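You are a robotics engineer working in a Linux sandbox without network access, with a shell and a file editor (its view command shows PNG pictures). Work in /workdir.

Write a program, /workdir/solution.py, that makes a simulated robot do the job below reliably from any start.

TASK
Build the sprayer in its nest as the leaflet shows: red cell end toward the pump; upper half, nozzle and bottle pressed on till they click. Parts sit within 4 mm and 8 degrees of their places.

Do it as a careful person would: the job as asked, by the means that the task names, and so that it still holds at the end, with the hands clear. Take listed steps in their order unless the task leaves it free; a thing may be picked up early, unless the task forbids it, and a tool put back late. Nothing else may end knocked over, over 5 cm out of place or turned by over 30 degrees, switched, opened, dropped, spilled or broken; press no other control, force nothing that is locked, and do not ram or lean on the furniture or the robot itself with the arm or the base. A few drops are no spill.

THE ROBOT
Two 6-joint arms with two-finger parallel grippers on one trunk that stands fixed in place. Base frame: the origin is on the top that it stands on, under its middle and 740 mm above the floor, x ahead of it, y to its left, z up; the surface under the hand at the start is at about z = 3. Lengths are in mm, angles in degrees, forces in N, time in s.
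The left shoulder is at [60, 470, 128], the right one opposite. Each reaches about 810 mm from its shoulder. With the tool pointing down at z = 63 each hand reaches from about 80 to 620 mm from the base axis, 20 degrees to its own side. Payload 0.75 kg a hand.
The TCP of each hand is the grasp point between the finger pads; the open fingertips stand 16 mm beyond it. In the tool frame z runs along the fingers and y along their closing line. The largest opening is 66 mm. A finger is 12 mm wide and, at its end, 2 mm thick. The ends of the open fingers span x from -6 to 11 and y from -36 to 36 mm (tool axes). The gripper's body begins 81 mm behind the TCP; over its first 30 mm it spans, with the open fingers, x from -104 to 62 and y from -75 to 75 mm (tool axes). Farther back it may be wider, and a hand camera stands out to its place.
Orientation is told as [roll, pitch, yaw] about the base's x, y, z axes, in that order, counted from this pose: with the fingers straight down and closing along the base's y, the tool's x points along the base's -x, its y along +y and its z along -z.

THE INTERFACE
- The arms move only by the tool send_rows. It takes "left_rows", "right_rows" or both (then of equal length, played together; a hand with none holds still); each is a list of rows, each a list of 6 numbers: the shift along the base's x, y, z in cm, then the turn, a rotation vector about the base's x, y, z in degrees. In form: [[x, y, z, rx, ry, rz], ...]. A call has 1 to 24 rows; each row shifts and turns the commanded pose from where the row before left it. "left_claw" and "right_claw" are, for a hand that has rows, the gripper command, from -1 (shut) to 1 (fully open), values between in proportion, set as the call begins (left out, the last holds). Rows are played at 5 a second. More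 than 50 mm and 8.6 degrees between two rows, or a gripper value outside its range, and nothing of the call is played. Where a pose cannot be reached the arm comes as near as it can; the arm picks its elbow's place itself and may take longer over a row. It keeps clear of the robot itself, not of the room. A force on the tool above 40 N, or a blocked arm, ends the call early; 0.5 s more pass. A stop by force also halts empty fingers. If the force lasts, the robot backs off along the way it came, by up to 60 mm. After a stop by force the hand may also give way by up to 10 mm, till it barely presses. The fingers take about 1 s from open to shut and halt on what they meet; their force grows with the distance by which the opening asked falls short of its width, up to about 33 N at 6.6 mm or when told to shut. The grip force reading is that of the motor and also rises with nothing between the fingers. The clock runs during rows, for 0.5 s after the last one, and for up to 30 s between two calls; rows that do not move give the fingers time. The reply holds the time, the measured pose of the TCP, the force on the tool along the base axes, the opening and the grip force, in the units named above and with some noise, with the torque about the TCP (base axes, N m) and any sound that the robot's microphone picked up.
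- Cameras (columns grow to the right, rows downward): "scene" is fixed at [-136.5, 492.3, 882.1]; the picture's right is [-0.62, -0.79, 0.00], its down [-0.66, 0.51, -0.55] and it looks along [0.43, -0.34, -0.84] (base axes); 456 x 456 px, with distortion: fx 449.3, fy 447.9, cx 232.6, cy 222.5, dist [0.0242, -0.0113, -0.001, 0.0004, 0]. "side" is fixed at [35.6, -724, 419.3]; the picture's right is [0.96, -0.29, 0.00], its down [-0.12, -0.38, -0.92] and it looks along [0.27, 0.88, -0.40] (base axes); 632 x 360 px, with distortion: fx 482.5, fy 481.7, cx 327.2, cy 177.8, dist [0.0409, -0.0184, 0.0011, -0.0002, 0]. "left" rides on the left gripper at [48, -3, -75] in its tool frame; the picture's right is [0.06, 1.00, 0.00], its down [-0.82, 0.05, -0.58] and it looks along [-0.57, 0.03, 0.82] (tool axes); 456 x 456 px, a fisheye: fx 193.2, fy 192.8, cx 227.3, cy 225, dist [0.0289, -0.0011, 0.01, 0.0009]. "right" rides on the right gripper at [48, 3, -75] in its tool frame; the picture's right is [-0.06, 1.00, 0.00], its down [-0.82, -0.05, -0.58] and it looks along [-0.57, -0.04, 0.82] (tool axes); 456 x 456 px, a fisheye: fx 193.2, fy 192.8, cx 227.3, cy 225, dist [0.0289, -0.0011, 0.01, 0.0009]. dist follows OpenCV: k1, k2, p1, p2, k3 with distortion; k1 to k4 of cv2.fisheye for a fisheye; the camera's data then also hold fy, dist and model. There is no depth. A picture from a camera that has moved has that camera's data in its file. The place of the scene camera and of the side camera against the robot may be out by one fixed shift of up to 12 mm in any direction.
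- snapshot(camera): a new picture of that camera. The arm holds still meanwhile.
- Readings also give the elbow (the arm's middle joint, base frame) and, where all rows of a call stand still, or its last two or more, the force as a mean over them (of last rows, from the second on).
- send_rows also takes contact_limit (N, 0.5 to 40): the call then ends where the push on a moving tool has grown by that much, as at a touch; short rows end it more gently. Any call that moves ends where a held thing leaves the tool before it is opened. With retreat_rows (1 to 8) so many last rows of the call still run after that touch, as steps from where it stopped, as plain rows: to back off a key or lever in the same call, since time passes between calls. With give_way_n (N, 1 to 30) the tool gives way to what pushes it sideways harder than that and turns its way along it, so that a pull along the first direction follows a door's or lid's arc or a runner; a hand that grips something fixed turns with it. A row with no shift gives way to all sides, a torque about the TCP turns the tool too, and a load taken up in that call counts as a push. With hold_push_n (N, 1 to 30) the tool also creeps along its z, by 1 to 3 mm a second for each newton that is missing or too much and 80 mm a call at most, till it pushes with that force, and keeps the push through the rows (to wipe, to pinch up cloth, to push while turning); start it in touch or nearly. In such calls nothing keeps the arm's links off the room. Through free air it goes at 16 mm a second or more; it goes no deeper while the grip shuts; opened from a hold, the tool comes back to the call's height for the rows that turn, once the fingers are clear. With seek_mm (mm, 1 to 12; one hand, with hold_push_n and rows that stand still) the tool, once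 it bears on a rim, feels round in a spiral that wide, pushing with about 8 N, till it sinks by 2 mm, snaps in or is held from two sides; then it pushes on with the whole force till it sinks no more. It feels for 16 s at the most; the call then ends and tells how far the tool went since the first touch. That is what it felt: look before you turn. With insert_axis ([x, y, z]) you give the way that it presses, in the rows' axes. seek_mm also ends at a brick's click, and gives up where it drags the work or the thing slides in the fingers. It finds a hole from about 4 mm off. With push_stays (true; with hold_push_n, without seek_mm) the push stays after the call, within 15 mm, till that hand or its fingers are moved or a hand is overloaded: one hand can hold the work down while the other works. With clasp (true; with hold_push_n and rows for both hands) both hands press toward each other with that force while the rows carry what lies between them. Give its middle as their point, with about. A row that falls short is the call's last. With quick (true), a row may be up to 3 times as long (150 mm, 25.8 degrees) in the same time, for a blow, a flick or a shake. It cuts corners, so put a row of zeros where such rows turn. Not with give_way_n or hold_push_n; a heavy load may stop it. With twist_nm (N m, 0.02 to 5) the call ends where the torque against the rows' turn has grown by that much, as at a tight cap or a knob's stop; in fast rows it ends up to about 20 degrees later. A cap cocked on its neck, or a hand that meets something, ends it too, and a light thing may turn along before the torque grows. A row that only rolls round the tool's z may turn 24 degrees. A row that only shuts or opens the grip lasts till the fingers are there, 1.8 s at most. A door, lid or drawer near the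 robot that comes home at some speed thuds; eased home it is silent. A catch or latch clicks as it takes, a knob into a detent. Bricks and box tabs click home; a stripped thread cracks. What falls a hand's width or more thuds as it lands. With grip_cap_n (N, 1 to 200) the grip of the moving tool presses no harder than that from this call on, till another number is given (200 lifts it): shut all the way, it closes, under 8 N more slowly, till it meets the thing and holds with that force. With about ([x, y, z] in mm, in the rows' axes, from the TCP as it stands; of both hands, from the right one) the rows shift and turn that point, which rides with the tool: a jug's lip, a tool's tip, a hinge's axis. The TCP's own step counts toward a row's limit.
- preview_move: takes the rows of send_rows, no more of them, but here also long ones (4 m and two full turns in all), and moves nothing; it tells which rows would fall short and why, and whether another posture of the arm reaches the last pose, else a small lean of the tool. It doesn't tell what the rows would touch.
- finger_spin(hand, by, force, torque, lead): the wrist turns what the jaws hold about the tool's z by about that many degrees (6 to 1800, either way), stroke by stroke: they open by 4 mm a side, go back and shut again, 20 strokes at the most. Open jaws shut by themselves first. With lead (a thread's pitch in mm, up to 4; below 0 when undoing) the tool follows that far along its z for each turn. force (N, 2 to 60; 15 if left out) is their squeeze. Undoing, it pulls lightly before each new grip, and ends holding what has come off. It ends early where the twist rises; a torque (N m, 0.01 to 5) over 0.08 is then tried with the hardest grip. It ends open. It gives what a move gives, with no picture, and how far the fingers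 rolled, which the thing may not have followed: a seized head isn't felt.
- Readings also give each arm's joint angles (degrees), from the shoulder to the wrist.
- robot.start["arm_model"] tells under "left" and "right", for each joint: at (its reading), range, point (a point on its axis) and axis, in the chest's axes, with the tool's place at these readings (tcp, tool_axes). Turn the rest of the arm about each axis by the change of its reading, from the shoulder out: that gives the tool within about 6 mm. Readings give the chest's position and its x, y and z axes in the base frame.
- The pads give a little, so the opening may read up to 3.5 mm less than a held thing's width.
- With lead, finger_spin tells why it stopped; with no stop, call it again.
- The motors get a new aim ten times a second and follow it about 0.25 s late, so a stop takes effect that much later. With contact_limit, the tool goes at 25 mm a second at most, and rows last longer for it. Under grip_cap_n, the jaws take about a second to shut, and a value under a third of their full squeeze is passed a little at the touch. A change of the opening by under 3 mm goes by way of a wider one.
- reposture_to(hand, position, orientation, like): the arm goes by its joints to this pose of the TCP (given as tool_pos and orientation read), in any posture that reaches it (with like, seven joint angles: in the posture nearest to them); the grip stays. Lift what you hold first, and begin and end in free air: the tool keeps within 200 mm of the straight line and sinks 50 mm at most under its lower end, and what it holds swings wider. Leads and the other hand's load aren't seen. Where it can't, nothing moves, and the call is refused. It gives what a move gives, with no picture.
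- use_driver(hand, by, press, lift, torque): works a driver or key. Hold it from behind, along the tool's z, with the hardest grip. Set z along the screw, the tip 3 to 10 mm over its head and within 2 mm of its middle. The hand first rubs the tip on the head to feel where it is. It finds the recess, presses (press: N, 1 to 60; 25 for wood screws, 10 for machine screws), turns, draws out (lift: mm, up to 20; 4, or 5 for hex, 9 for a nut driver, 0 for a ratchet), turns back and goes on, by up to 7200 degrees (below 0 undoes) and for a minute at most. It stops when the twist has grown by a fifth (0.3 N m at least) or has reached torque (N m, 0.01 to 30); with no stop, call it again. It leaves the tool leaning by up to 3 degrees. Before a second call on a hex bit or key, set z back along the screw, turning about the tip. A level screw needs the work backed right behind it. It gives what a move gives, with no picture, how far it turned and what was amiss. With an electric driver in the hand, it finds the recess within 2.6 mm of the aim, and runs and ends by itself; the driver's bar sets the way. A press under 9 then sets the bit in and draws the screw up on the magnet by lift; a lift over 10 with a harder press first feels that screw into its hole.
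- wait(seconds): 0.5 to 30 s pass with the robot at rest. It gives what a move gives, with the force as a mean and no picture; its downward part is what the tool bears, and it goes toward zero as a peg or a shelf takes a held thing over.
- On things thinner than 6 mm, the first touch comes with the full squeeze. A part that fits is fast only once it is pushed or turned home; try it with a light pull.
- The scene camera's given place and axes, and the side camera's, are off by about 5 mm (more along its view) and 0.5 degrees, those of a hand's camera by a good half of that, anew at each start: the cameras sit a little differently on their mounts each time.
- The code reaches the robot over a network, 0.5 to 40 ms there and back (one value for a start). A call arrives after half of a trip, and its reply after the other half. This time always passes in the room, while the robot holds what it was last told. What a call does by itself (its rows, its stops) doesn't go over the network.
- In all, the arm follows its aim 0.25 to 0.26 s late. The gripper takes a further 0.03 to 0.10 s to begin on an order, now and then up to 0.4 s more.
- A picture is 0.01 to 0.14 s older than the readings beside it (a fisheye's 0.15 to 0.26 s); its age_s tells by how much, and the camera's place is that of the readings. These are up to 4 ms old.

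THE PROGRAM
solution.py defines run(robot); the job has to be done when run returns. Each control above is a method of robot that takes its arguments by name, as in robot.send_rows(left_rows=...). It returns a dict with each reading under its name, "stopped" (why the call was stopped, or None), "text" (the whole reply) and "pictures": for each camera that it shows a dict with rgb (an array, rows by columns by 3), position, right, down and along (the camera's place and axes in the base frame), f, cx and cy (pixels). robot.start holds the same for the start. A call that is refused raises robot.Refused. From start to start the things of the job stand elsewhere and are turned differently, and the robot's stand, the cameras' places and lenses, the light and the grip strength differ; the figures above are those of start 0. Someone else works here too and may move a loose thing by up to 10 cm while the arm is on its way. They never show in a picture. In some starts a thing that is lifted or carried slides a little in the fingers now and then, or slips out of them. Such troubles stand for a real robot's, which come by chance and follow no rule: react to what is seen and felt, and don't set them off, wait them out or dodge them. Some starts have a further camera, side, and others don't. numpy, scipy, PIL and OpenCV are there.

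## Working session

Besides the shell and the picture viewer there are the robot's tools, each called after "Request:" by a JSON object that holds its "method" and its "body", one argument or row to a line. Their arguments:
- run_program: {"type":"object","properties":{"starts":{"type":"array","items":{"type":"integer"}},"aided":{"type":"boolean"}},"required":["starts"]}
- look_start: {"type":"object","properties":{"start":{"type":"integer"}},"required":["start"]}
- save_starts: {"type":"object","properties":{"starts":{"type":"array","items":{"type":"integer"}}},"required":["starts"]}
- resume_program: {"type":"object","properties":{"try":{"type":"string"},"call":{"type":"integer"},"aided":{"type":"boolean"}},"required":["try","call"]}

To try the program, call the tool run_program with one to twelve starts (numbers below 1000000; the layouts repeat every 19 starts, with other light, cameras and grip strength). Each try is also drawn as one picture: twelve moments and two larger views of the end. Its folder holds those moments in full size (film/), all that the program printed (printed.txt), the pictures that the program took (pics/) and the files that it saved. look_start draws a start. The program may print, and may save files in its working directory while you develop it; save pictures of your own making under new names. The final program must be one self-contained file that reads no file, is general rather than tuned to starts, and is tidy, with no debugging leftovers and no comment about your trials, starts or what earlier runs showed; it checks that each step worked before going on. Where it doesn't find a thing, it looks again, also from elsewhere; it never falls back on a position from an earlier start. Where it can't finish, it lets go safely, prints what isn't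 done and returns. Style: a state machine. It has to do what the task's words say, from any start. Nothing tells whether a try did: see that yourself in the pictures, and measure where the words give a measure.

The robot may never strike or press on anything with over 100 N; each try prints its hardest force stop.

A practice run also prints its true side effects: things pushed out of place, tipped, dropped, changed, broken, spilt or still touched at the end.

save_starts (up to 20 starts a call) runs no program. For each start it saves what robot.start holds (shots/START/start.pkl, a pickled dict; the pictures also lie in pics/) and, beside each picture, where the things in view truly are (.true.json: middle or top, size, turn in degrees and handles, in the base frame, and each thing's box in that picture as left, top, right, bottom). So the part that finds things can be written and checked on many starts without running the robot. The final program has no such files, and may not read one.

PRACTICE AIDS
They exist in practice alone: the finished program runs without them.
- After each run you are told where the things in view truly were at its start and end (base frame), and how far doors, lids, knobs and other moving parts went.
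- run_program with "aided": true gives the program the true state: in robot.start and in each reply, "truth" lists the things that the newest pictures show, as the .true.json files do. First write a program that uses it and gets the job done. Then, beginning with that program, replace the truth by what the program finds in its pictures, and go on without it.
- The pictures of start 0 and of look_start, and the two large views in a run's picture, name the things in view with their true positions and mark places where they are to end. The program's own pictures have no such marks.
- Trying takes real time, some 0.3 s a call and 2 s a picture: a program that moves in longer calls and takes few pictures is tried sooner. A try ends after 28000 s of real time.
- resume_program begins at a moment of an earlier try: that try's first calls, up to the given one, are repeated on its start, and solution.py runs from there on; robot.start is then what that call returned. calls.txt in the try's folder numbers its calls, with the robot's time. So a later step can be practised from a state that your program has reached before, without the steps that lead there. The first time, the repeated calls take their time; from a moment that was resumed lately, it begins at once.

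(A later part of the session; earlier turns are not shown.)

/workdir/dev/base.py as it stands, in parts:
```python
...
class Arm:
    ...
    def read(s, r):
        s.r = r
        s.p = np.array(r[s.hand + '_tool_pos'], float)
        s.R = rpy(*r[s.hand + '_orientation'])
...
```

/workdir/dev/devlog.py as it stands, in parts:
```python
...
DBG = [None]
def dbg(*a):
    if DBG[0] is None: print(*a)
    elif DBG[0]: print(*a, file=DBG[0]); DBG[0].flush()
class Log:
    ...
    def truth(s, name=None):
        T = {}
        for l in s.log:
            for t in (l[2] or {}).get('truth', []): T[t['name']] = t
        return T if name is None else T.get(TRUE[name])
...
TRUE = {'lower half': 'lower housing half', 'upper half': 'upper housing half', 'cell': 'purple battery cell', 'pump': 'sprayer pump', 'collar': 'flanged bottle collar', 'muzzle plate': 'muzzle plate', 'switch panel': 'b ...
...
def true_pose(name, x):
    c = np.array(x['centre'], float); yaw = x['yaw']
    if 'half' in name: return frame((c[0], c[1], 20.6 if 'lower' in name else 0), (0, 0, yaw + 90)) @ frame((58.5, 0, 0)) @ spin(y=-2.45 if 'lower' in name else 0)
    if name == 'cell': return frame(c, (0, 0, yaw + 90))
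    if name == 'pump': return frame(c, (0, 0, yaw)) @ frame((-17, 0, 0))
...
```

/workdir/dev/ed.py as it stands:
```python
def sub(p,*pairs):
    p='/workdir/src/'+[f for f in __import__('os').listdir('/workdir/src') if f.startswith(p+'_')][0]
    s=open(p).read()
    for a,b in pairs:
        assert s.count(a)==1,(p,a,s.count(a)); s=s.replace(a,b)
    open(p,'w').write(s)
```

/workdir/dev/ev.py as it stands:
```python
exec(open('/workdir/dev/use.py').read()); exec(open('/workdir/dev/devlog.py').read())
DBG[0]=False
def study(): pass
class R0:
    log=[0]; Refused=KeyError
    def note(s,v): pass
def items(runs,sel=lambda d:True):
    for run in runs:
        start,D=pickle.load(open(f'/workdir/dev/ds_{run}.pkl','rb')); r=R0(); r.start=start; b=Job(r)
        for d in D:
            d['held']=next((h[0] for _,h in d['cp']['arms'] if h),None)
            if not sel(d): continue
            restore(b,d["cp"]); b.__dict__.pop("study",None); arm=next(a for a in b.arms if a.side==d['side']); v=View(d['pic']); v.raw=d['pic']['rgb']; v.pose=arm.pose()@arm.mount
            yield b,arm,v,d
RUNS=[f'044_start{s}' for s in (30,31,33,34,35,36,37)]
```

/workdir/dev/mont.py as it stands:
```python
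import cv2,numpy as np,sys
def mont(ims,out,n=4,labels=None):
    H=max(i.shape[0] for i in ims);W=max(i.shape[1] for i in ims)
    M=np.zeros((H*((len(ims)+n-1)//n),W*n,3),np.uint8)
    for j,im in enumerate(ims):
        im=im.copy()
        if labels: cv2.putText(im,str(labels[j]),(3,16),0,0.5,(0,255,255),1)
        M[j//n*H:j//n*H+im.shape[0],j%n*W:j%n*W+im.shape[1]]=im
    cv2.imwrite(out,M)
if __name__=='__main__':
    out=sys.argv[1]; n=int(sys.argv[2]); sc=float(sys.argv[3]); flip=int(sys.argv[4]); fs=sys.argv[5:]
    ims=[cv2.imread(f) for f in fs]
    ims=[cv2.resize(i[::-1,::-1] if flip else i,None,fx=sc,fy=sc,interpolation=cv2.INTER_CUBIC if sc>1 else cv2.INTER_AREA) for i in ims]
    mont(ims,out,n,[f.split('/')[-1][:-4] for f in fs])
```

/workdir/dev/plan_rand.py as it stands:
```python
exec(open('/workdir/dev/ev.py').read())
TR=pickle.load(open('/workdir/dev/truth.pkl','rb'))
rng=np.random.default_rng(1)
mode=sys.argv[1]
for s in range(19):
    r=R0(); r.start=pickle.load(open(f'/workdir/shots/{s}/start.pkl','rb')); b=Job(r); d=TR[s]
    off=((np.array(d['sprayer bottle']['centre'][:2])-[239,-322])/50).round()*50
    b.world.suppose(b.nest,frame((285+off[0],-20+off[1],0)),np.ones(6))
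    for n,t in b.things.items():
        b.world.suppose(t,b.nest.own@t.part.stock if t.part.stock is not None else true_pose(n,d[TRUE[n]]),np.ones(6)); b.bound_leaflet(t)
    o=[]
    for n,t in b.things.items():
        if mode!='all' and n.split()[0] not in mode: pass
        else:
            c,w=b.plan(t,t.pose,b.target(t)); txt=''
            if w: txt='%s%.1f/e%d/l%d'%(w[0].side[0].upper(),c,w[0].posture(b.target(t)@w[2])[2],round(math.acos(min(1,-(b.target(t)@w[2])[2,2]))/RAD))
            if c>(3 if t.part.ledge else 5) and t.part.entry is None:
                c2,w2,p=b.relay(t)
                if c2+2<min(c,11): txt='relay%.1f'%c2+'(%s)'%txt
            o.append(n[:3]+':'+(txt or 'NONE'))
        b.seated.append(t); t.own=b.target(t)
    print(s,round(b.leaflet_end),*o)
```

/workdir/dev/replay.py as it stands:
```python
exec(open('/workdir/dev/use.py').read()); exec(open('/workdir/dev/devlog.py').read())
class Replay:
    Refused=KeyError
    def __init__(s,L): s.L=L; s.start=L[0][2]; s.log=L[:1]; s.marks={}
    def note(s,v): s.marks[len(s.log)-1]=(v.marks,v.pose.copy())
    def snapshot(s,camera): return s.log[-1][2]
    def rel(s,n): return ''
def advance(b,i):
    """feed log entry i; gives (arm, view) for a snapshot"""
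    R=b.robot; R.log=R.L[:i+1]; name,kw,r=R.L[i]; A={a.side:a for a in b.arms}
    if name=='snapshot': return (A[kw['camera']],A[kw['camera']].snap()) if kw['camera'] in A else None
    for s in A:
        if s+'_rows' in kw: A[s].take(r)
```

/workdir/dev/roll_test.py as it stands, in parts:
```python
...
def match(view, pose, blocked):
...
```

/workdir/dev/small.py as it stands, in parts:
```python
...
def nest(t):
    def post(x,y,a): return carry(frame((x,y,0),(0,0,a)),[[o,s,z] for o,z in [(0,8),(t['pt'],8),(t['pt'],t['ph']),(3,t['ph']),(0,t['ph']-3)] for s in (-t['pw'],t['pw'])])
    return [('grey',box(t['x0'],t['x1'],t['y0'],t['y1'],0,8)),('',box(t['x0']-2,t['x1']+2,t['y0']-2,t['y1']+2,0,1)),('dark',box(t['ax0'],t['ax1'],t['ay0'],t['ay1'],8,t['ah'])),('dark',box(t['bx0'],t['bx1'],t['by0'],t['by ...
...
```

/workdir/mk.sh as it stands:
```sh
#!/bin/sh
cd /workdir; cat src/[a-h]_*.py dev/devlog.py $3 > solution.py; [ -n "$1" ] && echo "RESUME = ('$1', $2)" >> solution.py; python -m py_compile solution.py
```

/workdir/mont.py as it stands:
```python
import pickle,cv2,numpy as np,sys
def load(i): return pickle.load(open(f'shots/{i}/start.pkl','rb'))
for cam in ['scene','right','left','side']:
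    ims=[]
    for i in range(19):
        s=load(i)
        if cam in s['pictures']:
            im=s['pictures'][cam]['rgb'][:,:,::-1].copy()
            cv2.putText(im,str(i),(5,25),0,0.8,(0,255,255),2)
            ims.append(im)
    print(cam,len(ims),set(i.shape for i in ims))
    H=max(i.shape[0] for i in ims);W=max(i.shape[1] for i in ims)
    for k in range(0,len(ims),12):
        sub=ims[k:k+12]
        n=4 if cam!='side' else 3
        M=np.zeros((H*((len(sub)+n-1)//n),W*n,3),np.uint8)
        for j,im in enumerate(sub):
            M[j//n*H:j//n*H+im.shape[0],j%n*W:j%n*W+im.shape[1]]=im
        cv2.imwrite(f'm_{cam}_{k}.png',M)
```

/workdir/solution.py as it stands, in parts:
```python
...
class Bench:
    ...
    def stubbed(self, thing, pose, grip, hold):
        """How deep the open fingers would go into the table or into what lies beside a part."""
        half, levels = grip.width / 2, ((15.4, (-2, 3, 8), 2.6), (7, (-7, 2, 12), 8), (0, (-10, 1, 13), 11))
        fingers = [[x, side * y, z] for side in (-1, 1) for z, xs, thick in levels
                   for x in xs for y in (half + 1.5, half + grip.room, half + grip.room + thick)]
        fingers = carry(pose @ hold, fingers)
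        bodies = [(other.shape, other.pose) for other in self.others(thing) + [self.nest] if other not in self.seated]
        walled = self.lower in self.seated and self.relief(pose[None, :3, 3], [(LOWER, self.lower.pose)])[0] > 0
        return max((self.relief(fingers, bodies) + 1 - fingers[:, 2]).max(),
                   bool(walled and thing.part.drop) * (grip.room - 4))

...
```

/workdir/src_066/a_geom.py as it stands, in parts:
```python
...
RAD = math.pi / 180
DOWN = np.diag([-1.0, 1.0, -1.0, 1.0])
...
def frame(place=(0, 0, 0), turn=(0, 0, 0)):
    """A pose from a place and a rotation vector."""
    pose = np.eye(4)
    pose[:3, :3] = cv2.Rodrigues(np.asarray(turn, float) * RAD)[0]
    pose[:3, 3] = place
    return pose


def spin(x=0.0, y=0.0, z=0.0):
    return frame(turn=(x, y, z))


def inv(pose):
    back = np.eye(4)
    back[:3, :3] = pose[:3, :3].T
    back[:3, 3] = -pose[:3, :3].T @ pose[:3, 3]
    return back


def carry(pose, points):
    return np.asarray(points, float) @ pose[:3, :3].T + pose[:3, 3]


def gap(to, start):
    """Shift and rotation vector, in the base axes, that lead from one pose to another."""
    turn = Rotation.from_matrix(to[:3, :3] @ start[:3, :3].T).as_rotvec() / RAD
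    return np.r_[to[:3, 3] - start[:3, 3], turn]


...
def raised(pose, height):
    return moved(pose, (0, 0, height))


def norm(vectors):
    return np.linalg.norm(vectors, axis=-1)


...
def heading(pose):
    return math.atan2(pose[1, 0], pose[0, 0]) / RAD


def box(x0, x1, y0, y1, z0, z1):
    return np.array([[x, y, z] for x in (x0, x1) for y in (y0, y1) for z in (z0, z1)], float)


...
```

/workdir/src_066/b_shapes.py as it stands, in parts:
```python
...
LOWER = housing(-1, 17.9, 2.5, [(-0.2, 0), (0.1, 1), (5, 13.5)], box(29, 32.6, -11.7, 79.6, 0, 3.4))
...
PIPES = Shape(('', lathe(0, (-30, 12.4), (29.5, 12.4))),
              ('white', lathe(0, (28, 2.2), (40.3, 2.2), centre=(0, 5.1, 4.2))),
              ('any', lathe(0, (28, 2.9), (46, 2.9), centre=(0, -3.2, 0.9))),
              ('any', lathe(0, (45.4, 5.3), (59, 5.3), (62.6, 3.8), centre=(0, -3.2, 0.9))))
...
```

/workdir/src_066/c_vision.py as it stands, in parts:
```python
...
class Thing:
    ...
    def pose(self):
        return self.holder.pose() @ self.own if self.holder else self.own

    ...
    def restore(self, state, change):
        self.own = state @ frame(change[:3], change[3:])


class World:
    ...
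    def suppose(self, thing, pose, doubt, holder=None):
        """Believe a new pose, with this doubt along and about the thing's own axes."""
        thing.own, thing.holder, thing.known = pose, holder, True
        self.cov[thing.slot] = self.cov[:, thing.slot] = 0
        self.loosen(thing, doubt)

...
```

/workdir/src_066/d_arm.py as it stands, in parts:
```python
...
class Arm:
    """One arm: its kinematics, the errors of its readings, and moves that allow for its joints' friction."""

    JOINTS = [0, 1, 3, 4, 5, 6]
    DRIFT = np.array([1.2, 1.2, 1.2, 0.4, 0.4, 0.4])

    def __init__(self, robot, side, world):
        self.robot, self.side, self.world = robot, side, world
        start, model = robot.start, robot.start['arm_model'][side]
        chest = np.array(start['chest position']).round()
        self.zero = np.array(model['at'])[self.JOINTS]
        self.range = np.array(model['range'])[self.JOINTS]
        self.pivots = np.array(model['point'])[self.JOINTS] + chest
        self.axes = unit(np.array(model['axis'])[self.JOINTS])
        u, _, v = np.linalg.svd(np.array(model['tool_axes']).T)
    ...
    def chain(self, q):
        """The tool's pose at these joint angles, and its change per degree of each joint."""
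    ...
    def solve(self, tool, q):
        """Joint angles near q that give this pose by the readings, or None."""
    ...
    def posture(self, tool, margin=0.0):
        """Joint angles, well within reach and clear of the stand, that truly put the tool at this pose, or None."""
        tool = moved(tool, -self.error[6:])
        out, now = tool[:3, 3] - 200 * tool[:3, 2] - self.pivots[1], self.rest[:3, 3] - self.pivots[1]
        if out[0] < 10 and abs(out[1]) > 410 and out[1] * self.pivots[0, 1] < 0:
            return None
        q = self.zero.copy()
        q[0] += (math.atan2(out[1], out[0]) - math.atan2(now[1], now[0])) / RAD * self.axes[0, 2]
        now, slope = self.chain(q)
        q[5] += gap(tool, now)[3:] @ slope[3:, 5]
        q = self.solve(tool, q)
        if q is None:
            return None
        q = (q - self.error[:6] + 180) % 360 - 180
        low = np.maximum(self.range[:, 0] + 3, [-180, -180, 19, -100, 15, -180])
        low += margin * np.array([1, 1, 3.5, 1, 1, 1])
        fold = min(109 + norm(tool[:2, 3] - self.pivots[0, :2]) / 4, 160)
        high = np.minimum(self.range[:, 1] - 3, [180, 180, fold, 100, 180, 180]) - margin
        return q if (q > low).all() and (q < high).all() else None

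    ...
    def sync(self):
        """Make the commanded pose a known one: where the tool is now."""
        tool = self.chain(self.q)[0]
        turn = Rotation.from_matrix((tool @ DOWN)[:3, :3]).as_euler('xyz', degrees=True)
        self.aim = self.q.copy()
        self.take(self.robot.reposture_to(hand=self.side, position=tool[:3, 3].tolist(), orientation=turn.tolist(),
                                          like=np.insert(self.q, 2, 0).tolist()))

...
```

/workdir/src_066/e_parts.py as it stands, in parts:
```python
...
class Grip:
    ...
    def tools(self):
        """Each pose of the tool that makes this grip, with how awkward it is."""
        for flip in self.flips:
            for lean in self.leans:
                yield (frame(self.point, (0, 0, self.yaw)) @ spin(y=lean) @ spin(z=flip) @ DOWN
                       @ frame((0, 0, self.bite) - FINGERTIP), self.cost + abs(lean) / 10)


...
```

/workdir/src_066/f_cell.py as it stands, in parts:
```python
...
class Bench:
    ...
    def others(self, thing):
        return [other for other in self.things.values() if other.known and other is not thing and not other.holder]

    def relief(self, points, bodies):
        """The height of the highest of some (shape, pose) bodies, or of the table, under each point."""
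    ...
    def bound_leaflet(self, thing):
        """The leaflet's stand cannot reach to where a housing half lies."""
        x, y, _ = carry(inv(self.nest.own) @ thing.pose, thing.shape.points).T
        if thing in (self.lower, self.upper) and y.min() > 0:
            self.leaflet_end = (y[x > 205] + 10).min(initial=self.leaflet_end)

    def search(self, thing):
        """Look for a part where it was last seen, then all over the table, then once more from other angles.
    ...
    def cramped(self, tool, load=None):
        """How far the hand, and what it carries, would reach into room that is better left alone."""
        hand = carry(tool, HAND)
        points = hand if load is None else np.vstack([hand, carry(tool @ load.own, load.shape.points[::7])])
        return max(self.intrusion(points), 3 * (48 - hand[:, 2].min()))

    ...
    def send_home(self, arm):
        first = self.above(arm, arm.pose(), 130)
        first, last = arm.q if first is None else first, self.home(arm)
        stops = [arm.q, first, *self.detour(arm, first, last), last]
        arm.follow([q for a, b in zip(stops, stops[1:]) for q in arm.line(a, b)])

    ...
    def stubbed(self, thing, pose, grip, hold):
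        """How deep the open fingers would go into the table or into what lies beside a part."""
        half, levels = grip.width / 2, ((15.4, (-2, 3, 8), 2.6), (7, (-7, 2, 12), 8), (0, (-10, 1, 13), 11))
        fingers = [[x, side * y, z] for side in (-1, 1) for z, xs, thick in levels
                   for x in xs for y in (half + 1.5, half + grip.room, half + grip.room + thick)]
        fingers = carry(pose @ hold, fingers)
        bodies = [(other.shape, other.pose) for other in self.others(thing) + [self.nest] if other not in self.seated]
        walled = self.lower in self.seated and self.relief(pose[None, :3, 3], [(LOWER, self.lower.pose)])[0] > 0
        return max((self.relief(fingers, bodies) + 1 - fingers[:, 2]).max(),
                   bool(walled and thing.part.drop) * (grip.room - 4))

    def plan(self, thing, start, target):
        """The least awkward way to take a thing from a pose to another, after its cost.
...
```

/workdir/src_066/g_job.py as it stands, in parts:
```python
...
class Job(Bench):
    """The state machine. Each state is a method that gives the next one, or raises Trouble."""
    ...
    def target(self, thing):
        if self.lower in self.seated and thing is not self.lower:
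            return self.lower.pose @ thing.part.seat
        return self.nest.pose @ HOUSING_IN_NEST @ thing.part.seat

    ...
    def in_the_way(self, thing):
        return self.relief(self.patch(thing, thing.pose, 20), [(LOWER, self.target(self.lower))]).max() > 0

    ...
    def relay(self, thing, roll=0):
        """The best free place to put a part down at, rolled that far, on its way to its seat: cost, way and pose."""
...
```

```bash
cd /workdir && cat > dev/near.py <<'EOF'
exec(open('/workdir/dev/replay.py').read())
d='/workdir/runs/066_start212'
L=pickle.load(open(d+'/log.pkl','rb')); C=pickle.load(open(d+'/cps.pkl','rb'))
R=Replay(L); b=Job(R); restore(b,C[114]); DBG[0]=False
t=b.cell; arm=b.arms[1]; print(t.pose.round(1), arm.pivots, arm.range)
for g in t.part.grips[::2]:
  for hold,c in g.tools():
    tool=t.pose@hold
    q=arm.zero.copy(); out=tool[:3,3]-200*tool[:3,2]-arm.pivots[1]; now=arm.rest[:3,3]-arm.pivots[1]
    q[0]+=(math.atan2(out[1],out[0])-math.atan2(now[1],now[0]))/RAD*arm.axes[0,2]
    n,s=arm.chain(q); q[5]+=gap(tool,n)[3:]@s[3:,5]; q=arm.solve(tool,q)
    if g.point[0]==0: print(g.point[0],'z axis',tool[:3,2].round(2),'x',tool[:2,0].round(1),'cramped %.0f'%b.cramped(tool),arm.posture(tool,3) is not None,None if q is None else q.round())
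EOF
python dev/near.py; cat runs/046_start41/dbg.txt runs/048_start60/dbg.txt runs/051_start79/dbg.txt | grep CUT | cut -c1-260
```

```text
[[   1.    -0.1   -0.   184.8]
 [   0.1    1.    -0.  -425.6]
 [   0.     0.     1.     9.1]
 [   0.     0.     0.     1. ]] [[  60.  -470.    80. ]
 [  60.  -470.   128. ]
 [ 115.4 -453.9  428.4]
 [ 305.  -398.9  460.5]
 [ 399.7 -371.4  476.5]
 [ 398.2 -372.   371.7]] [[-175.  175.]
 [-104.   70.]
 [   2.  178.]
 [-175.  175.]
 [-105.  126.]
 [-175.  175.]]
0 z axis [ 0.01  0.   -1.  ] x [-1.  -0.1] cramped 27 False [ 19. -28. 160.  -0.  48.  15.]
0 z axis [-0.16 -0.01 -0.99] x [-1.  -0.1] cramped 10 False [ 16. -19. 154.   2.  54.  10.]
0 z axis [ 0.18  0.02 -0.98] x [-1.  -0.1] cramped 47 False [ 25. -38. 166.  -5.  43.  23.]
0 z axis [-0.33 -0.03 -0.94] x [-0.9 -0.1] cramped 0 False [ 14. -10. 149.   4.  60.   7.]
0 z axis [ 0.35  0.03 -0.94] x [-0.9 -0.1] cramped 65 False [ 35. -49. 172. -16.  40.  41.]
0 z axis [-0.49 -0.04 -0.87] x [-0.9 -0.1] cramped 32 False [ 13.  -1. 143.   4.  67.   5.]
0 z axis [ 0.51  0.04 -0.86] x [-0.9 -0.1] cramped 80 False [ 60. -57. 177. -34.  48.  76.]
0 z axis [-0.61 -0.05 -0.79] x [-0.8 -0.1] cramped 90 True [ 12.   6. 139.   5.  72.   4.]
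0 z axis [ 0.62  0.05 -0.78] x [-0.8 -0.1] cramped 89 False [ 97. -55. 180. -43.  65. 115.]
0 z axis [-0.7  -0.06 -0.71] x [-0.7 -0.1] cramped 142 True [ 12.  11. 136.   5.  77.   4.]
0 z axis [ 0.71  0.06 -0.7 ] x [-0.7 -0.1] cramped 93 False [127. -38. 182. -40.  70. 147.]
0 z axis [ 0.01  0.   -1.  ] x [1.  0.1] cramped 74 False [ 20. -30. 161.  -0.  48. 195.]
0 z axis [-0.16 -0.01 -0.99] x [1.  0.1] cramped 57 False [ 17. -21. 155.   2.  54. 190.]
0 z axis [ 0.18  0.02 -0.98] x [1.  0.1] cramped 86 False [  26.  -40.  167.   -6.   44. -155.]
0 z axis [-0.33 -0.03 -0.94] x [0.9 0.1] cramped 36 False [ 15. -11. 150.   4.  61. 187.]
0 z axis [ 0.35  0.03 -0.94] x [0.9 0.1] cramped 87 False [  38.  -51.  172.  -17.   42. -136.]
0 z axis [-0.49 -0.04 -0.87] x [0.9 0.1] cramped 14 False [ 13.  -3. 144.   4.  67. 185.]
0 z axis [ 0.51  0.04 -0.86] x [0.9 0.1] cramped 82 False [ 67. -58. 178. -35.  51. -98.]
0 z axis [-0.61 -0.05 -0.79] x [0.8 0.1] cramped 3 False [ 12.   4. 140.   5.  73. 184.]
0 z axis [ 0.62  0.05 -0.78] x [0.8 0.1] cramped 99 False [106. -53. 181. -42.  67. -57.]
0 z axis [-0.7  -0.06 -0.71] x [0.7 0.1] cramped 42 False [ 12.  10. 137.   5.  78. 184.]
0 z axis [ 0.71  0.06 -0.7 ] x [0.7 0.1] cramped 151 False [132. -33. 182. -38.  68. -26.]
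CUT right None ["right hand out of reach, approached as far as the arm can: row 5 (row 5: the arm would meet the robot's body; short by 3.0 mm and 0.0 degrees)"]
CUT right None ["right hand out of reach, approached as far as the arm can: row 6 (row 6: the arm would meet the robot's body; short by 4.0 mm and 0.0 degrees)"]
CUT right None ["right hand out of reach, approached as far as the arm can: row 1 (row 1: the arm would meet the robot's body; short by 3.0 mm and 1.0 degrees)"]
CUT right None ["right hand out of reach, approached as far as the arm can: row 7 (row 7: the arm would meet the robot's body; short by 3.0 mm and 0.0 degrees)"]
CUT right None ["right hand out of reach, approached as far as the arm can: row 7 (row 7: the arm would meet the robot's body; short by 3.0 mm and 0.0 degrees)"]
CUT right None ["right hand out of reach, approached as far as the arm can: row 6 (row 6: the arm would meet the robot's body; short by 3.0 mm and 0.0 degrees)"]
```

```bash
cd /workdir && cat > x1.py <<'EOF'

def experiment(job):
    arm = job.arms[1]; arm.sync(); job.send_home(arm); arm.sync()
    here = arm.chain(arm.q)[0]
    for r in (70, 90, 110, 130, 150, 175):
        for lean in (0, 10, 20, 30, 40):
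            out = []
            for yaw in (0, 90, 180):
                tool = frame((*arm.pivots[0, :2], 0), (0, 0, 20)) @ frame((r, 0, 18), (0, lean, 0)) @ spin(z=yaw * 0.97) @ DOWN
                mid = frame((*arm.pivots[0, :2], 0), (0, 0, 20)) @ frame((230, 0, 80), (0, lean, 0)) @ spin(z=yaw * 0.97) @ DOWN
                rows = [(gap(b, a) * [0.1, 0.1, 0.1, 1, 1, 1]).tolist() for a, b in ((here, mid), (mid, tool))]
                try: t = job.robot.preview_move(right_rows=rows)['text']
                except Exception as e: t = str(e)
                q = arm.zero.copy(); q[0] += (20 * RAD - math.atan2(*(arm.rest[1::-1, 3] - arm.pivots[1, 1::-1]))) / RAD * arm.axes[0, 2]
                n, s = arm.chain(q); q[5] += gap(tool, n)[3:] @ s[3:, 5]; q = arm.solve(tool, q)
                dbg(r, lean, yaw, 'elbow', None if q is None else round(q[2]), 'cr %.0f' % job.cramped(tool), '|', ' '.join(t.split())[:260])
EOF
./mk.sh "" "" x1.py; cat dev/reachmap.py | head -20
```

```text
exec(open('/workdir/dev/ev.py').read())
name=sys.argv[1]; nx,ny=eval(sys.argv[2])
r=R0(); r.start=pickle.load(open('/workdir/shots/0/start.pkl','rb')); b=Job(r)
b.world.suppose(b.nest,frame((nx,ny,0)),np.ones(6)); t=b.things[name]
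for x in eval(sys.argv[3]):
    row=''
    for y in list(range(560,200,-80))+list(range(180,-181,-30))+list(range(-240,-561,-80)):
        n=0; yaws=range(0,180,30)
        if b.intrusion(np.array([[x,y,5.]]))>25 or math.hypot(x,y)<62: row+=' #'; continue
        for yaw in yaws:
            p=frame((x,y,0),(0,0,yaw))@t.part.rest; b.world.suppose(t,p,np.ones(6))
            n+=b.plan(t,p,p)[1] is not None
        row+=' .' if n==6 else ' %d'%n
    print('%4d'%x,row)
```

Request:
{"method": "run_program", "body": {
  "starts": [212],
  "aided": true
}}

```text
start 212: the program ran to its end; ended at 5 s after 93 calls; force stops 0; side effects: none; picture: runs/067_start212/film.png
truly, at the start (base frame, mm): lower housing half middle [207.0, 248.0, 8.0], turned -96.0 degrees; sprayer pump middle [154.0, -172.0, 18.0], turned 110.0 degrees; purple battery cell middle [276.0, -406.0, 7.0], turned -86.0 degrees; flanged bottle collar middle [130.0, -261.0, 20.0], turned -90.0 degrees; black-keyed switch panel middle [295.0, -225.0, 23.0], turned 0.0 degrees; muzzle plate middle [295.0, -301.0, 23.0], turned 0.0 degrees; upper housing half middle [448.0, 301.0, 10.0], turned 175.0 degrees; spray nozzle middle [234.0, -327.0, 15.0], turned 0.0 degrees; sprayer bottle middle [139.0, -322.0, 24.0], turned -90.0 degrees; sprayer leaflet middle [468.0, -129.0, 133.0], turned -93.0 degrees
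truly, at the end (base frame, mm): lower housing half middle [207.0, 248.0, 8.0], turned -96.0 degrees; sprayer pump middle [154.0, -172.0, 18.0], turned 110.0 degrees; purple battery cell middle [276.0, -406.0, 7.0], turned -86.0 degrees; flanged bottle collar middle [130.0, -261.0, 20.0], turned -90.0 degrees; black-keyed switch panel middle [295.0, -225.0, 23.0], turned 0.0 degrees; muzzle plate middle [295.0, -301.0, 23.0], turned 0.0 degrees; upper housing half middle [448.0, 301.0, 10.0], turned 175.0 degrees; spray nozzle middle [234.0, -327.0, 15.0], turned 0.0 degrees; sprayer bottle middle [139.0, -322.0, 24.0], turned -90.0 degrees; sprayer leaflet middle [468.0, -129.0, 133.0], turned -93.0 degrees
```

```bash
cd /workdir && head -3 runs/067_start212/dbg.txt; python - <<'EOF'
import re
rows={}
for l in open('/workdir/runs/067_start212/dbg.txt'):
    m=re.match(r'(\d+) (\d+) (\d+) elbow (\S+) cr (\d+) \| (.*)',l)
    if not m: continue
    t=m.group(6); w=re.search(r'row \d: ([^;)]*); short by ([\d.]+)',t)
    rows.setdefault((int(m.group(1)),int(m.group(2))),[]).append('e%s cr%s '%(m.group(4),m.group(5))+(w.group(1)[-22:]+' '+w.group(2) if w else 'OK' if 'short' not in t else t[:60]))
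for k in rows: print(k,' | '.join(rows[k]))
EOF
```

```text
70 0 0 elbow 170 cr 87 | right hand would fall short: row 2 (row 2: the arm would meet the robot's body; short by 68.0 mm and 0.0 degrees; no clear posture reaches the last pose from here)
70 0 90 elbow 170 cr 73 | right hand would fall short: row 2 (row 2: the arm would meet the robot's body; short by 105.0 mm and 0.0 degrees; no clear posture reaches the last pose from here)
70 0 180 elbow 170 cr 88 | right hand would fall short: row 1, 2 (row 1: joint 6 at its end (1 is at the shoulder); short by 5.0 mm and 9.0 degrees; no clear posture reaches the last pose from here)
(70, 0) e170 cr87  meet the robot's body 68.0 | e170 cr73  meet the robot's body 105.0 | e170 cr88 right hand would fall short: row 1, 2 (row 1: joint 6 at its
(70, 10) e165 cr72  meet the robot's body 60.0 | e165 cr72  meet the robot's body 98.0 | e165 cr76 right hand would fall short: row 1, 2 (row 1: joint 6 at its
(70, 20) e161 cr56  meet the robot's body 61.0 | e161 cr61  meet the robot's body 91.0 | e161 cr60 right hand would fall short: row 1, 2 (row 1: joint 6 at its
(70, 30) e156 cr38  meet the robot's body 61.0 | e156 cr46  meet the robot's body 90.0 | e156 cr50 right hand would fall short: row 1, 2 (row 1: joint 6 at its
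(70, 40) e152 cr104  meet the robot's body 64.0 | e152 cr51  meet the robot's body 91.0 | e152 cr43 right hand would fall short: row 1, 2 (row 1: joint 6 at its
(90, 0) e167 cr67  meet the robot's body 50.0 | e167 cr69  meet the robot's body 86.0 | e167 cr78 right hand would fall short: row 1, 2 (row 1: joint 6 at its
(90, 10) e162 cr52  meet the robot's body 42.0 | e162 cr59  meet the robot's body 80.0 | e162 cr74 right hand would fall short: row 1, 2 (row 1: joint 6 at its
(90, 20) e157 cr36  meet the robot's body 37.0 | e157 cr44  meet the robot's body 72.0 | e157 cr60 right hand would fall short: row 1, 2 (row 1: joint 6 at its
(90, 30) e153 cr36  meet the robot's body 37.0 | e153 cr27  meet the robot's body 71.0 | e153 cr50 right hand would fall short: row 1, 2 (row 1: joint 6 at its
(90, 40) e148 cr104  meet the robot's body 37.0 | e148 cr51  meet the robot's body 71.0 | e148 cr31 right hand would fall short: row 1, 2 (row 1: joint 6 at its
(110, 0) e164 cr47  meet the robot's body 32.0 | e164 cr55  meet the robot's body 68.0 | e164 cr83 right hand would fall short: row 1, 2 (row 1: joint 6 at its
(110, 10) e159 cr32  meet the robot's body 22.0 | e159 cr41  meet the robot's body 59.0 | e159 cr71 right hand would fall short: row 1, 2 (row 1: joint 6 at its
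(110, 20) e154 cr16  meet the robot's body 14.0 | e154 cr25  meet the robot's body 52.0 | e154 cr53 right hand would fall short: row 1, 2 (row 1: joint 6 at its
(110, 30) e149 cr36  meet the robot's body 11.0 | e149 cr8  meet the robot's body 49.0 | e149 cr33 right hand would fall short: row 1, 2 (row 1: joint 6 at its
(110, 40) e144 cr104  meet the robot's body 8.0 | e144 cr51  meet the robot's body 51.0 | e144 cr29 right hand would fall short: row 1, 2 (row 1: joint 6 at its
(130, 0) e161 cr27  meet the robot's body 10.0 | e161 cr37  meet the robot's body 49.0 | e161 cr67 right hand would fall short: row 1, 2 (row 1: joint 6 at its
(130, 10) e155 cr12 OK | e155 cr23  meet the robot's body 41.0 | e156 cr52 right hand would fall short: row 1, 2 (row 1: joint 6 at its
(130, 20) e150 cr6  meet the robot's body 31.0 | e150 cr34 right hand would fall short: row 1, 2 (row 1: joint 6 at its
(130, 30) e145 cr36 OK | e145 cr14 right hand would fall short: row 1, 2 (row 1: joint 6 at its
(130, 40) e140 cr104 OK | e140 cr51  meet the robot's body 28.0 | e140 cr29 right hand would fall short: row 1, 2 (row 1: joint 6 at its
(150, 0) e158 cr7 OK | e158 cr18  meet the robot's body 30.0 | e158 cr48 right hand would fall short: row 1, 2 (row 1: joint 6 at its
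(150, 10) e152 cr3  meet the robot's body 20.0 | e152 cr32 right hand would fall short: row 1, 2 (row 1: joint 6 at its
(150, 20) e146 cr14 right hand would fall short: row 1, 2 (row 1: joint 6 at its
(150, 30) e141 cr36 OK | e141 cr0  meet the robot's body 4.0 | e141 cr0 right hand would fall short: row 1, 2 (row 1: joint 6 at its
(150, 40) e136 cr104 OK | e136 cr51  meet the robot's body 6.0 | e136 cr29 right hand would fall short: row 1, 2 (row 1: joint 6 at its
(175, 0) e153 cr23 right hand would fall short: row 1, 2 (row 1: joint 6 at its
(175, 10) e147 cr7 right hand would fall short: row 1, 2 (row 1: joint 6 at its
(175, 20) e141 cr0 right hand would fall short: row 1, 2 (row 1: joint 6 at its
(175, 30) e136 cr36 OK | e136 cr0 OK | e136 cr0 right hand would fall short: row 1, 2 (row 1: joint 6 at its
(175, 40) e130 cr104 OK | e131 cr51 OK | e131 cr29 right hand would fall short: row 1, 2 (row 1: joint 6 at its
```

```bash
cd /workdir && cat > dev/mc_move.py <<'EOF'
exec(open('/workdir/dev/ev.py').read())
TR=pickle.load(open('/workdir/dev/truth.pkl','rb'))
names=sys.argv[1].split(','); N=int(sys.argv[2]); rng=np.random.default_rng(int(sys.argv[3]) if len(sys.argv)>3 else 1)
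tot=bad=0
for s in range(19):
    r=R0(); r.start=pickle.load(open(f'/workdir/shots/{s}/start.pkl','rb')); b=Job(r); d=TR[s]
    off=((np.array(d['sprayer bottle']['centre'][:2])-[239,-322])/50).round()*50
    b.world.suppose(b.nest,frame((285+off[0],-20+off[1],0)),np.ones(6))
    for n,t in b.things.items():
        b.world.suppose(t,b.nest.own@t.part.stock if t.part.stock is not None else true_pose(n,d[TRUE[n]]),np.ones(6)); b.bound_leaflet(t)
    for n,t in b.things.items():
        if n.split()[0] in names:
            home=t.own.copy(); early=False
            if n in('cell','pump') and b.in_the_way(t):
                c,w,p=b.relay(t); home=p if p is not None else home
            k=0; tries=0
            while k<N and tries<200:
                tries+=1
                a=rng.uniform(0,2*np.pi); dist=rng.uniform(40,100)
                yaw=rng.normal(0,4) if rng.random()<0.6 or 'half' in n else rng.uniform(-90,90)
                p=frame(home[:3,3]*[1,1,0]+dist*np.array([np.cos(a),np.sin(a),0]),(0,0,heading(home)+yaw))@t.part.rest
                bodies=[(o.shape,o.pose) for o in b.others(t)+[b.nest]]
                P=carry(p,(PIPES if n=='pump' else t.shape).points[::3]); g=b.relief(np.vstack([P,p[:3,3]]),bodies)
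                if np.ptp(g)>0.5 or g[0]>10 or norm(P[:,:2]).min()<50 or min(norm(P[:,:2]-x.pivots[0,:2]).min() for x in b.arms)<95: continue
                X=carry(inv(b.nest.own),P)
                if ((X[:,0]>175)&(X[:,1]<b.leaflet_end-20)&(X[:,1]>-410)).any() or (X[:,0]>392).any() or P[:,0].min()<-30 or np.abs(P[:,1]).max()>590: continue
                k+=1; t.own=raised(p,g[0]); tot+=1
                c,w=b.plan(t,t.pose,b.target(t)); c2=12
                if c>5: c2=b.relay(t)[0]
                if w is None and not c2+2<11:
                    bad+=1; print('BAD',s,n,t.own[:3,3].round(),'yaw',round(heading(t.own)),'nest',carry(inv(b.nest.own),t.own[:3,3])[:2].round(),'relay %.1f'%c2,'rs',[round(norm(t.own[:2,3]-x.pivots[0,:2])) for x in b.arms],flush=True)
                elif min(c,c2)>6: print('  hard',s,n,t.own[:3,3].round(),'yaw',round(heading(t.own)),'nest',carry(inv(b.nest.own),t.own[:3,3])[:2].round(),'%.1f %.1f'%(c,c2),flush=True)
            t.own=home
        b.seated.append(t); t.own=b.target(t)
print(names,tot,bad)
EOF
python - <<'EOF'
exec(open('/workdir/dev/ed.py').read())
sub('f',("""        bodies = [(other.shape, other.pose) for other in self.others(thing) + [self.nest] if other not in self.seated]
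        walled = self.lower in self.seated and self.relief(pose[None, :3, 3], [(LOWER, self.lower.pose)])[0] > 0
""","""        walled = self.lower in self.seated and self.relief(pose[None, :3, 3], [(LOWER, self.lower.pose)])[0] > 0
        bodies = [(other.shape, other.pose) for other in self.others(thing) + [self.nest]
                  if not (other in self.seated and (walled or thing.part.entry is not None))]
"""))
EOF
./mk.sh; (timeout 550 python dev/mc_move.py cell 12 > /tmp/mc_cell.txt &) ; timeout 550 python dev/mc_move.py pump 12 > /tmp/mc_pump.txt; sleep 5; cat /tmp/mc_cell.txt /tmp/mc_pump.txt
```

```text
  hard 0 cell [248.  52.  15.] yaw -83 nest [-37.  22.] 8.1 8.2
  hard 2 cell [235. -24.  15.] yaw -1 nest [-50.  -4.] 8.1 8.3
  hard 2 cell [214.  14.  15.] yaw 2 nest [-71.  34.] 8.1 8.3
  hard 2 cell [254.   1.  15.] yaw 77 nest [-31.  21.] 6.0 6.1
BAD 3 cell [ 198. -446.    7.] yaw 8 nest [  13. -426.] relay 12.0 rs [926, 140]
  hard 4 cell [177. -36.  15.] yaw 3 nest [-58. -16.] 8.1 8.3
BAD 5 cell [ 144. -383.    7.] yaw -159 nest [-191. -413.] relay 12.0 rs [857, 121]
  hard 5 cell [ 194. -422.    7.] yaw 169 nest [-141. -452.] 12.0 7.4
  hard 3 pump [ 153. -252.   18.] yaw 105 nest [ -32. -232.] 9.7 9.8
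  hard 3 pump [ 137. -243.   18.] yaw 151 nest [ -48. -223.] 9.8 9.9
  hard 3 pump [ 198. -107.   20.] yaw 106 nest [ 13. -87.] 8.2 8.2
  hard 4 pump [241. -24.  20.] yaw -75 nest [ 6. -4.] 8.0 8.1
  hard 11 pump [ 458. -400.   12.] yaw 7 nest [ 173. -430.] 9.8 6.1
  hard 14 pump [233.  53.  20.] yaw -86 nest [-2. 23.] 8.0 8.1
  hard 14 pump [165.  23.  20.] yaw -10 nest [-70.  -7.] 8.1 8.1
  hard 16 pump [ 248. -268.   18.] yaw 93 nest [  13. -298.] 6.3 6.5
  hard 16 pump [ 206. -211.   18.] yaw 92 nest [ -29. -241.] 8.2 8.2
  hard 16 pump [ 198. -210.   18.] yaw 86 nest [ -37. -240.] 8.2 8.2
['pump'] 228 0
```

```bash
cd /workdir && sleep 20; tail -n +9 /tmp/mc_cell.txt; pgrep -f mc_move; (timeout 500 python dev/mc_move.py upper 8 > /tmp/mc_up.txt &) ; timeout 500 python dev/mc_move.py lower 8 > /tmp/mc_lo.txt; sleep 30; cat /tmp/mc_up.txt /tmp/mc_lo.txt
```

```text
['upper'] 152 0
  hard 15 lower half [230. 333.  20.] yaw 22 nest [ -5. 303.] 6.0 6.6
['lower'] 152 0
```

```bash
cd /workdir && cat > x1.py <<'EOF'

def experiment(job):
    arm = job.arms[1]; arm.sync(); job.send_home(arm); arm.sync()
    here = arm.chain(arm.q)[0]; out = []
    for z in (15, 45, 100):
      for lean in (0, 10, 20, 30, -10):
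        if z > 20 and lean not in (0, 20): continue
        for yaw in (-150, -120, -90, -60, -45, -30, -15, 0, 15, 30, 45, 60, 90, 120, 150):
            def at(r): return frame((*arm.pivots[0, :2], 0), (0, 0, 20)) @ frame((r, 0, z), (0, lean, 0)) @ spin(z=yaw) @ DOWN
            rows = [(gap(b, a) * [0.1, 0.1, 0.1, 1, 1, 1]).tolist() for a, b in ((here, at(260)), (at(260), at(80)))]
            try: t = job.robot.preview_move(right_rows=rows)['text']
            except Exception as e: t = str(e)
            dbg(z, lean, yaw, '|', ' '.join(t.split())[:200])
EOF
./mk.sh "" "" x1.py
```

```text
(no output)
```

Request:
{"method": "run_program", "body": {
  "starts": [212],
  "aided": true
}}

```text
start 212: the program ran to its end; ended at 5 s after 138 calls; force stops 0; side effects: none; picture: runs/068_start212/film.png
truly, at the start (base frame, mm): lower housing half middle [207.0, 248.0, 8.0], turned -96.0 degrees; sprayer pump middle [154.0, -172.0, 18.0], turned 110.0 degrees; purple battery cell middle [276.0, -406.0, 7.0], turned -86.0 degrees; flanged bottle collar middle [130.0, -261.0, 20.0], turned -90.0 degrees; black-keyed switch panel middle [295.0, -225.0, 23.0], turned 0.0 degrees; muzzle plate middle [295.0, -301.0, 23.0], turned 0.0 degrees; upper housing half middle [448.0, 301.0, 10.0], turned 175.0 degrees; spray nozzle middle [234.0, -327.0, 15.0], turned 0.0 degrees; sprayer bottle middle [139.0, -322.0, 24.0], turned -90.0 degrees; sprayer leaflet middle [468.0, -129.0, 133.0], turned -93.0 degrees
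truly, at the end (base frame, mm): lower housing half middle [207.0, 248.0, 8.0], turned -96.0 degrees; sprayer pump middle [154.0, -172.0, 18.0], turned 110.0 degrees; purple battery cell middle [276.0, -406.0, 7.0], turned -86.0 degrees; flanged bottle collar middle [130.0, -261.0, 20.0], turned -90.0 degrees; black-keyed switch panel middle [295.0, -225.0, 23.0], turned 0.0 degrees; muzzle plate middle [295.0, -301.0, 23.0], turned 0.0 degrees; upper housing half middle [448.0, 301.0, 10.0], turned 175.0 degrees; spray nozzle middle [234.0, -327.0, 15.0], turned 0.0 degrees; sprayer bottle middle [139.0, -322.0, 24.0], turned -90.0 degrees; sprayer leaflet middle [468.0, -129.0, 133.0], turned -93.0 degrees
```

```bash
cd /workdir && python - <<'EOF'
import re,pickle
rows={};D=[]
for l in open('/workdir/runs/068_start212/dbg.txt'):
    m=re.match(r'(\d+) (-?\d+) (-?\d+) \| (.*)',l)
    if not m: continue
    t=m.group(4); w=re.search(r'row 2: the arm would meet the robot.s body; short by ([\d.]+)',t)
    z,lean,yaw=map(int,m.groups()[:3])
    rows.setdefault((z,lean),[]).append('%4d'%(80+float(w.group(1))) if w else '   ?')
    if w: D.append((z,lean,yaw,80+float(w.group(1))))
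print(' '*10,*['%4d'%y for y in (-150, -120, -90, -60, -45, -30, -15, 0, 15, 30, 45, 60, 90, 120, 150)])
for k in rows: print('%10s'%str(k),*rows[k])
pickle.dump(D,open('/tmp/girth.pkl','wb'))
EOF
```

```text
           -150 -120  -90  -60  -45  -30  -15    0   15   30   45   60   90  120  150
   (15, 0)  165  180  176  179  168  155  142  145  150  164  176  181  176  179  154
  (15, 10)  156  169  166  169  159  145  132  131  141  154  167  171  167  167  144
  (15, 20)  145  159  157  159  148  135  121  120  130  145  156  160  158  156  132
  (15, 30)  138  151  152  149  140  127  117  116  128  139  149  153  155  147  127
 (15, -10)  177  200  204  191  177  180  187  187  186  175  185  200  203  194  177
   (45, 0)  159  174  173  172  159  149  136  132  141  156  169  176  173  171  148
  (45, 20)  143  156  157  153  145  133  124  127  136  145  152  157  157  152  131
  (100, 0)   92  106  149  146  139  129  119  123  129  139  146  149  128  137  120
 (100, 20)   95  103  104  103  103  111  117  116  105   98  103  103  104   97  107
```

```bash
cd /workdir && python - <<'EOF'
exec(open('/workdir/dev/ed.py').read())
sub('d',("""        if out[0] < 10 and abs(out[1]) > 410 and out[1] * self.pivots[0, 1] < 0:
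            return None
""","""        if out[0] < 10 and abs(out[1]) > 410 and out[1] * self.pivots[0, 1] < 0:
            return None
        if norm(carry(tool, self.GIRTH)[:, :2] - self.pivots[0, :2]).min() < 104 + margin:
            return None
"""),
("""        fold = min(109 + norm(tool[:2, 3] - self.pivots[0, :2]) / 4, 160)
        high = np.minimum(self.range[:, 1] - 3, [180, 180, fold, 100, 180, 180]) - margin
""","""        high = np.minimum(self.range[:, 1] - 3, [180, 180, 157, 100, 180, 180]) - margin
"""),
("""    DRIFT = np.array([1.2, 1.2, 1.2, 0.4, 0.4, 0.4])
""","""    DRIFT = np.array([1.2, 1.2, 1.2, 0.4, 0.4, 0.4])
    GIRTH = np.vstack([box(-32, 36, -75, 75, -62, -190), box(0, 0, -76, 76, -62, -190), box(44, 44, -25, 25, -62, -62)])
"""),
("well within reach and clear of the stand,","well within reach and clear of the robot,"))
EOF
./mk.sh; cat > dev/girth.py <<'EOF'
exec(open('/workdir/dev/ev.py').read())
r=R0(); r.start=pickle.load(open('/workdir/shots/0/start.pkl','rb')); b=Job(r); arm=b.arms[1]
rows={}
for z,lean,yaw,rm in pickle.load(open('/tmp/girth.pkl','rb')):
    def at(r): return frame((*arm.pivots[0, :2], 0), (0, 0, 20)) @ frame((r, 0, z), (0, lean, 0)) @ spin(z=yaw) @ DOWN
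    mine=next((r for r in range(90,260,2) if arm.posture(at(r)) is not None),999)
    rows.setdefault((z,lean),[]).append('%4d'%(mine-rm))
for k in rows: print('%10s'%str(k),*rows[k])
EOF
python dev/girth.py; python dev/near.py | grep True
```

```text
   (15, 0)   -7    6    4    9   12    7   14   11    6   -2    4    7    4    7    4
  (15, 10)  -10    5    4    7    9    5   10    3    1   -4    1    5    3    7    2
  (15, 20)  -13    1   -1    3    6    3    9    2    0   -7   -2    2   -2    4    0
  (15, 30)  -20   -7  -12   -3   -2   -5   -1   -6  -12  -17  -11   -7  -15   -3   -9
 (15, -10)   17   18    8   29   35   14    7    7    8   19   27   20    9   24   17
   (45, 0)   -1   12    7   16   21   13   18   14   13    6   11   12    7   15   10
  (45, 20)  -11    4   -1    9    9    5    6   -5   -6   -7    2    5   -1    8    1
  (100, 0)   66   80   31   42   41   33   35   23   25   23   34   39   52   49   38
 (100, 20)   37   57   52   59   51   27   13    6   25   40   51   59   52   63   25
0 z axis [-0.33 -0.03 -0.94] x [-0.9 -0.1] cramped 0 True [ 14. -10. 149.   4.  60.   7.]
0 z axis [-0.49 -0.04 -0.87] x [-0.9 -0.1] cramped 32 True [ 13.  -1. 143.   4.  67.   5.]
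0 z axis [-0.61 -0.05 -0.79] x [-0.8 -0.1] cramped 90 True [ 12.   6. 139.   5.  72.   4.]
0 z axis [-0.7  -0.06 -0.71] x [-0.7 -0.1] cramped 142 True [ 12.  11. 136.   5.  77.   4.]
```

```bash
cd /workdir && cat > dev/girth2.py <<'EOF'
exec(open('/workdir/dev/use.py').read())
from scipy.optimize import differential_evolution
D=[d for d in pickle.load(open('/tmp/girth.pkl','rb')) if d[0]<50 and d[1]>=0]
Rm=np.array([(spin(y=l)@spin(z=y)@DOWN)[:3,:3] for z,l,y,r in D]); real=np.array([d[3] for d in D])
def rmin(p):
    G=np.vstack([box(p[0],p[1],-p[2],p[2],p[3],p[3]),box(p[4],p[5],-p[6],p[6],p[7],p[7])])
    P=np.einsum('nij,kj->nki',Rm,G)
    return (np.sqrt(np.maximum(p[8]**2-P[...,1]**2,0))-P[...,0]).max(1)
def cost(p):
    e=rmin(p)-real; return np.mean(np.where(e<0,-12*e,e))
res=differential_evolution(cost,[(-70,0),(0,70),(40,110),(-90,-10),(-70,0),(0,70),(0,70),(-90,-10),(70,130)],seed=1,maxiter=400,tol=1e-4)
p=res.x.round(); print(p,cost(p)); e=(rmin(p)-real).round().astype(int); print(e.reshape(-1,15))
EOF
python dev/girth2.py
```

```text
[-14.  16.  50. -38. -29.  17.  20. -50. 130.] 6.848085290566372
[[ 0  0  3  2  6  9  9  0  1  0 -2  0  3  1 11]
 [ 0  3  6  4  8 12 12  6  3  3  0  2  5  5 12]
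 [ 2  5  6  6 11 14 15  7  6  4  3  5  5  8 15]
 [ 0  3  2  6  9 13 11  2  0  1  0  2 -1  7 11]
 [ 6  6  6  9 15 15 15 13 10  8  5  5  6  9 17]
 [ 4  8  6 12 14 16 12  0  0  4  7  8  6 12 16]]
```

```bash
cd /workdir && sed -i 's/G=np.vstack(.*/G=box(p[0],p[1],-p[2],p[2],p[3],p[3])/' dev/girth2.py && python dev/girth2.py
```

```text
[-16.  18.  49. -40. -42.  28.  14. -38. 130.] 8.461803832844792
[[-1  0  2  2  8 11 11 -7  3  2  0  0  2  1 10]
 [ 0  3  4  4  9 13 13  0  4  4  1  2  3  5 12]
 [ 3  4  4  5 11 15 16  4  7  5  3  4  3  7 16]
 [ 1  2 -1  5  9 13 12  0  1  1  0  1 -4  6 12]
 [ 5  6  5  9 17 17 17  6 12 10  7  5  5  9 16]
 [ 5  7  4 11 14 17 13 -3  1  5  7  7  4 11 17]]
```

```bash
cd /workdir && python - <<'EOF'
exec(open('/workdir/dev/ed.py').read())
sub('d',("""    GIRTH = np.vstack([box(-32, 36, -75, 75, -62, -190), box(0, 0, -76, 76, -62, -190), box(44, 44, -25, 25, -62, -62)])
""","""    GIRTH = np.array([[x, y, -40] for x in (-16, 18) for y in (-49, 0, 49)])
"""),("< 104 + margin:","< 131 + 2 * margin:"))
sub('f',("""((15.4, (-2, 3, 8), 2.6), (7, (-7, 2, 12), 8), (0, (-10, 1, 13), 11))""","""((15.4, (-2, 3, 8), 3.6), (7, (-7, 2, 12), 9), (0, (-10, 1, 13), 12))"""))
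EOF
./mk.sh; python dev/girth.py | head -7; python dev/near.py | grep True; python dev/plan_rand.py all > /tmp/plan_new.txt; cp solution.py /tmp/s_new.py; cat src_066/[a-h]_*.py dev/devlog.py > solution.py; python dev/plan_rand.py all > /tmp/plan_old.txt; ./mk.sh; python - <<'EOF'
for a,b in zip(open('/tmp/plan_old.txt'),open('/tmp/plan_new.txt')):
    for x,y in zip(a.split(),b.split()):
        if x!=y: print(a.split()[0],x,'->',y)
EOF
```

```text
   (15, 0)    1    2    4    5   10   13   14   11    6    4    2    3    4    3   12
  (15, 10)    2    5    6    7   11   15   16   11    7    6    3    5    5    7   14
  (15, 20)    5    7    7    7   12   17   19   16   10    7    4    6    6   10   18
  (15, 30)    2    5    2    7   12   15   13   12    2    3    3    3   -1    9   13
 (15, -10)   17   -6  -10    3   17   14    7    7    8   19    9   -6   -9    0   17
   (45, 0)    7    8    7   12   19   19   18   18   13   12    9    8    7   11   18
  (45, 20)    7   10    7   13   15   19   16    9    4    7    8    9    7   14   19
0 z axis [-0.49 -0.04 -0.87] x [-0.9 -0.1] cramped 32 True [ 13.  -1. 143.   4.  67.   5.]
0 z axis [-0.61 -0.05 -0.79] x [-0.8 -0.1] cramped 90 True [ 12.   6. 139.   5.  72.   4.]
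0 z axis [-0.7  -0.06 -0.71] x [-0.7 -0.1] cramped 142 True [ 12.  11. 136.   5.  77.   4.]
```

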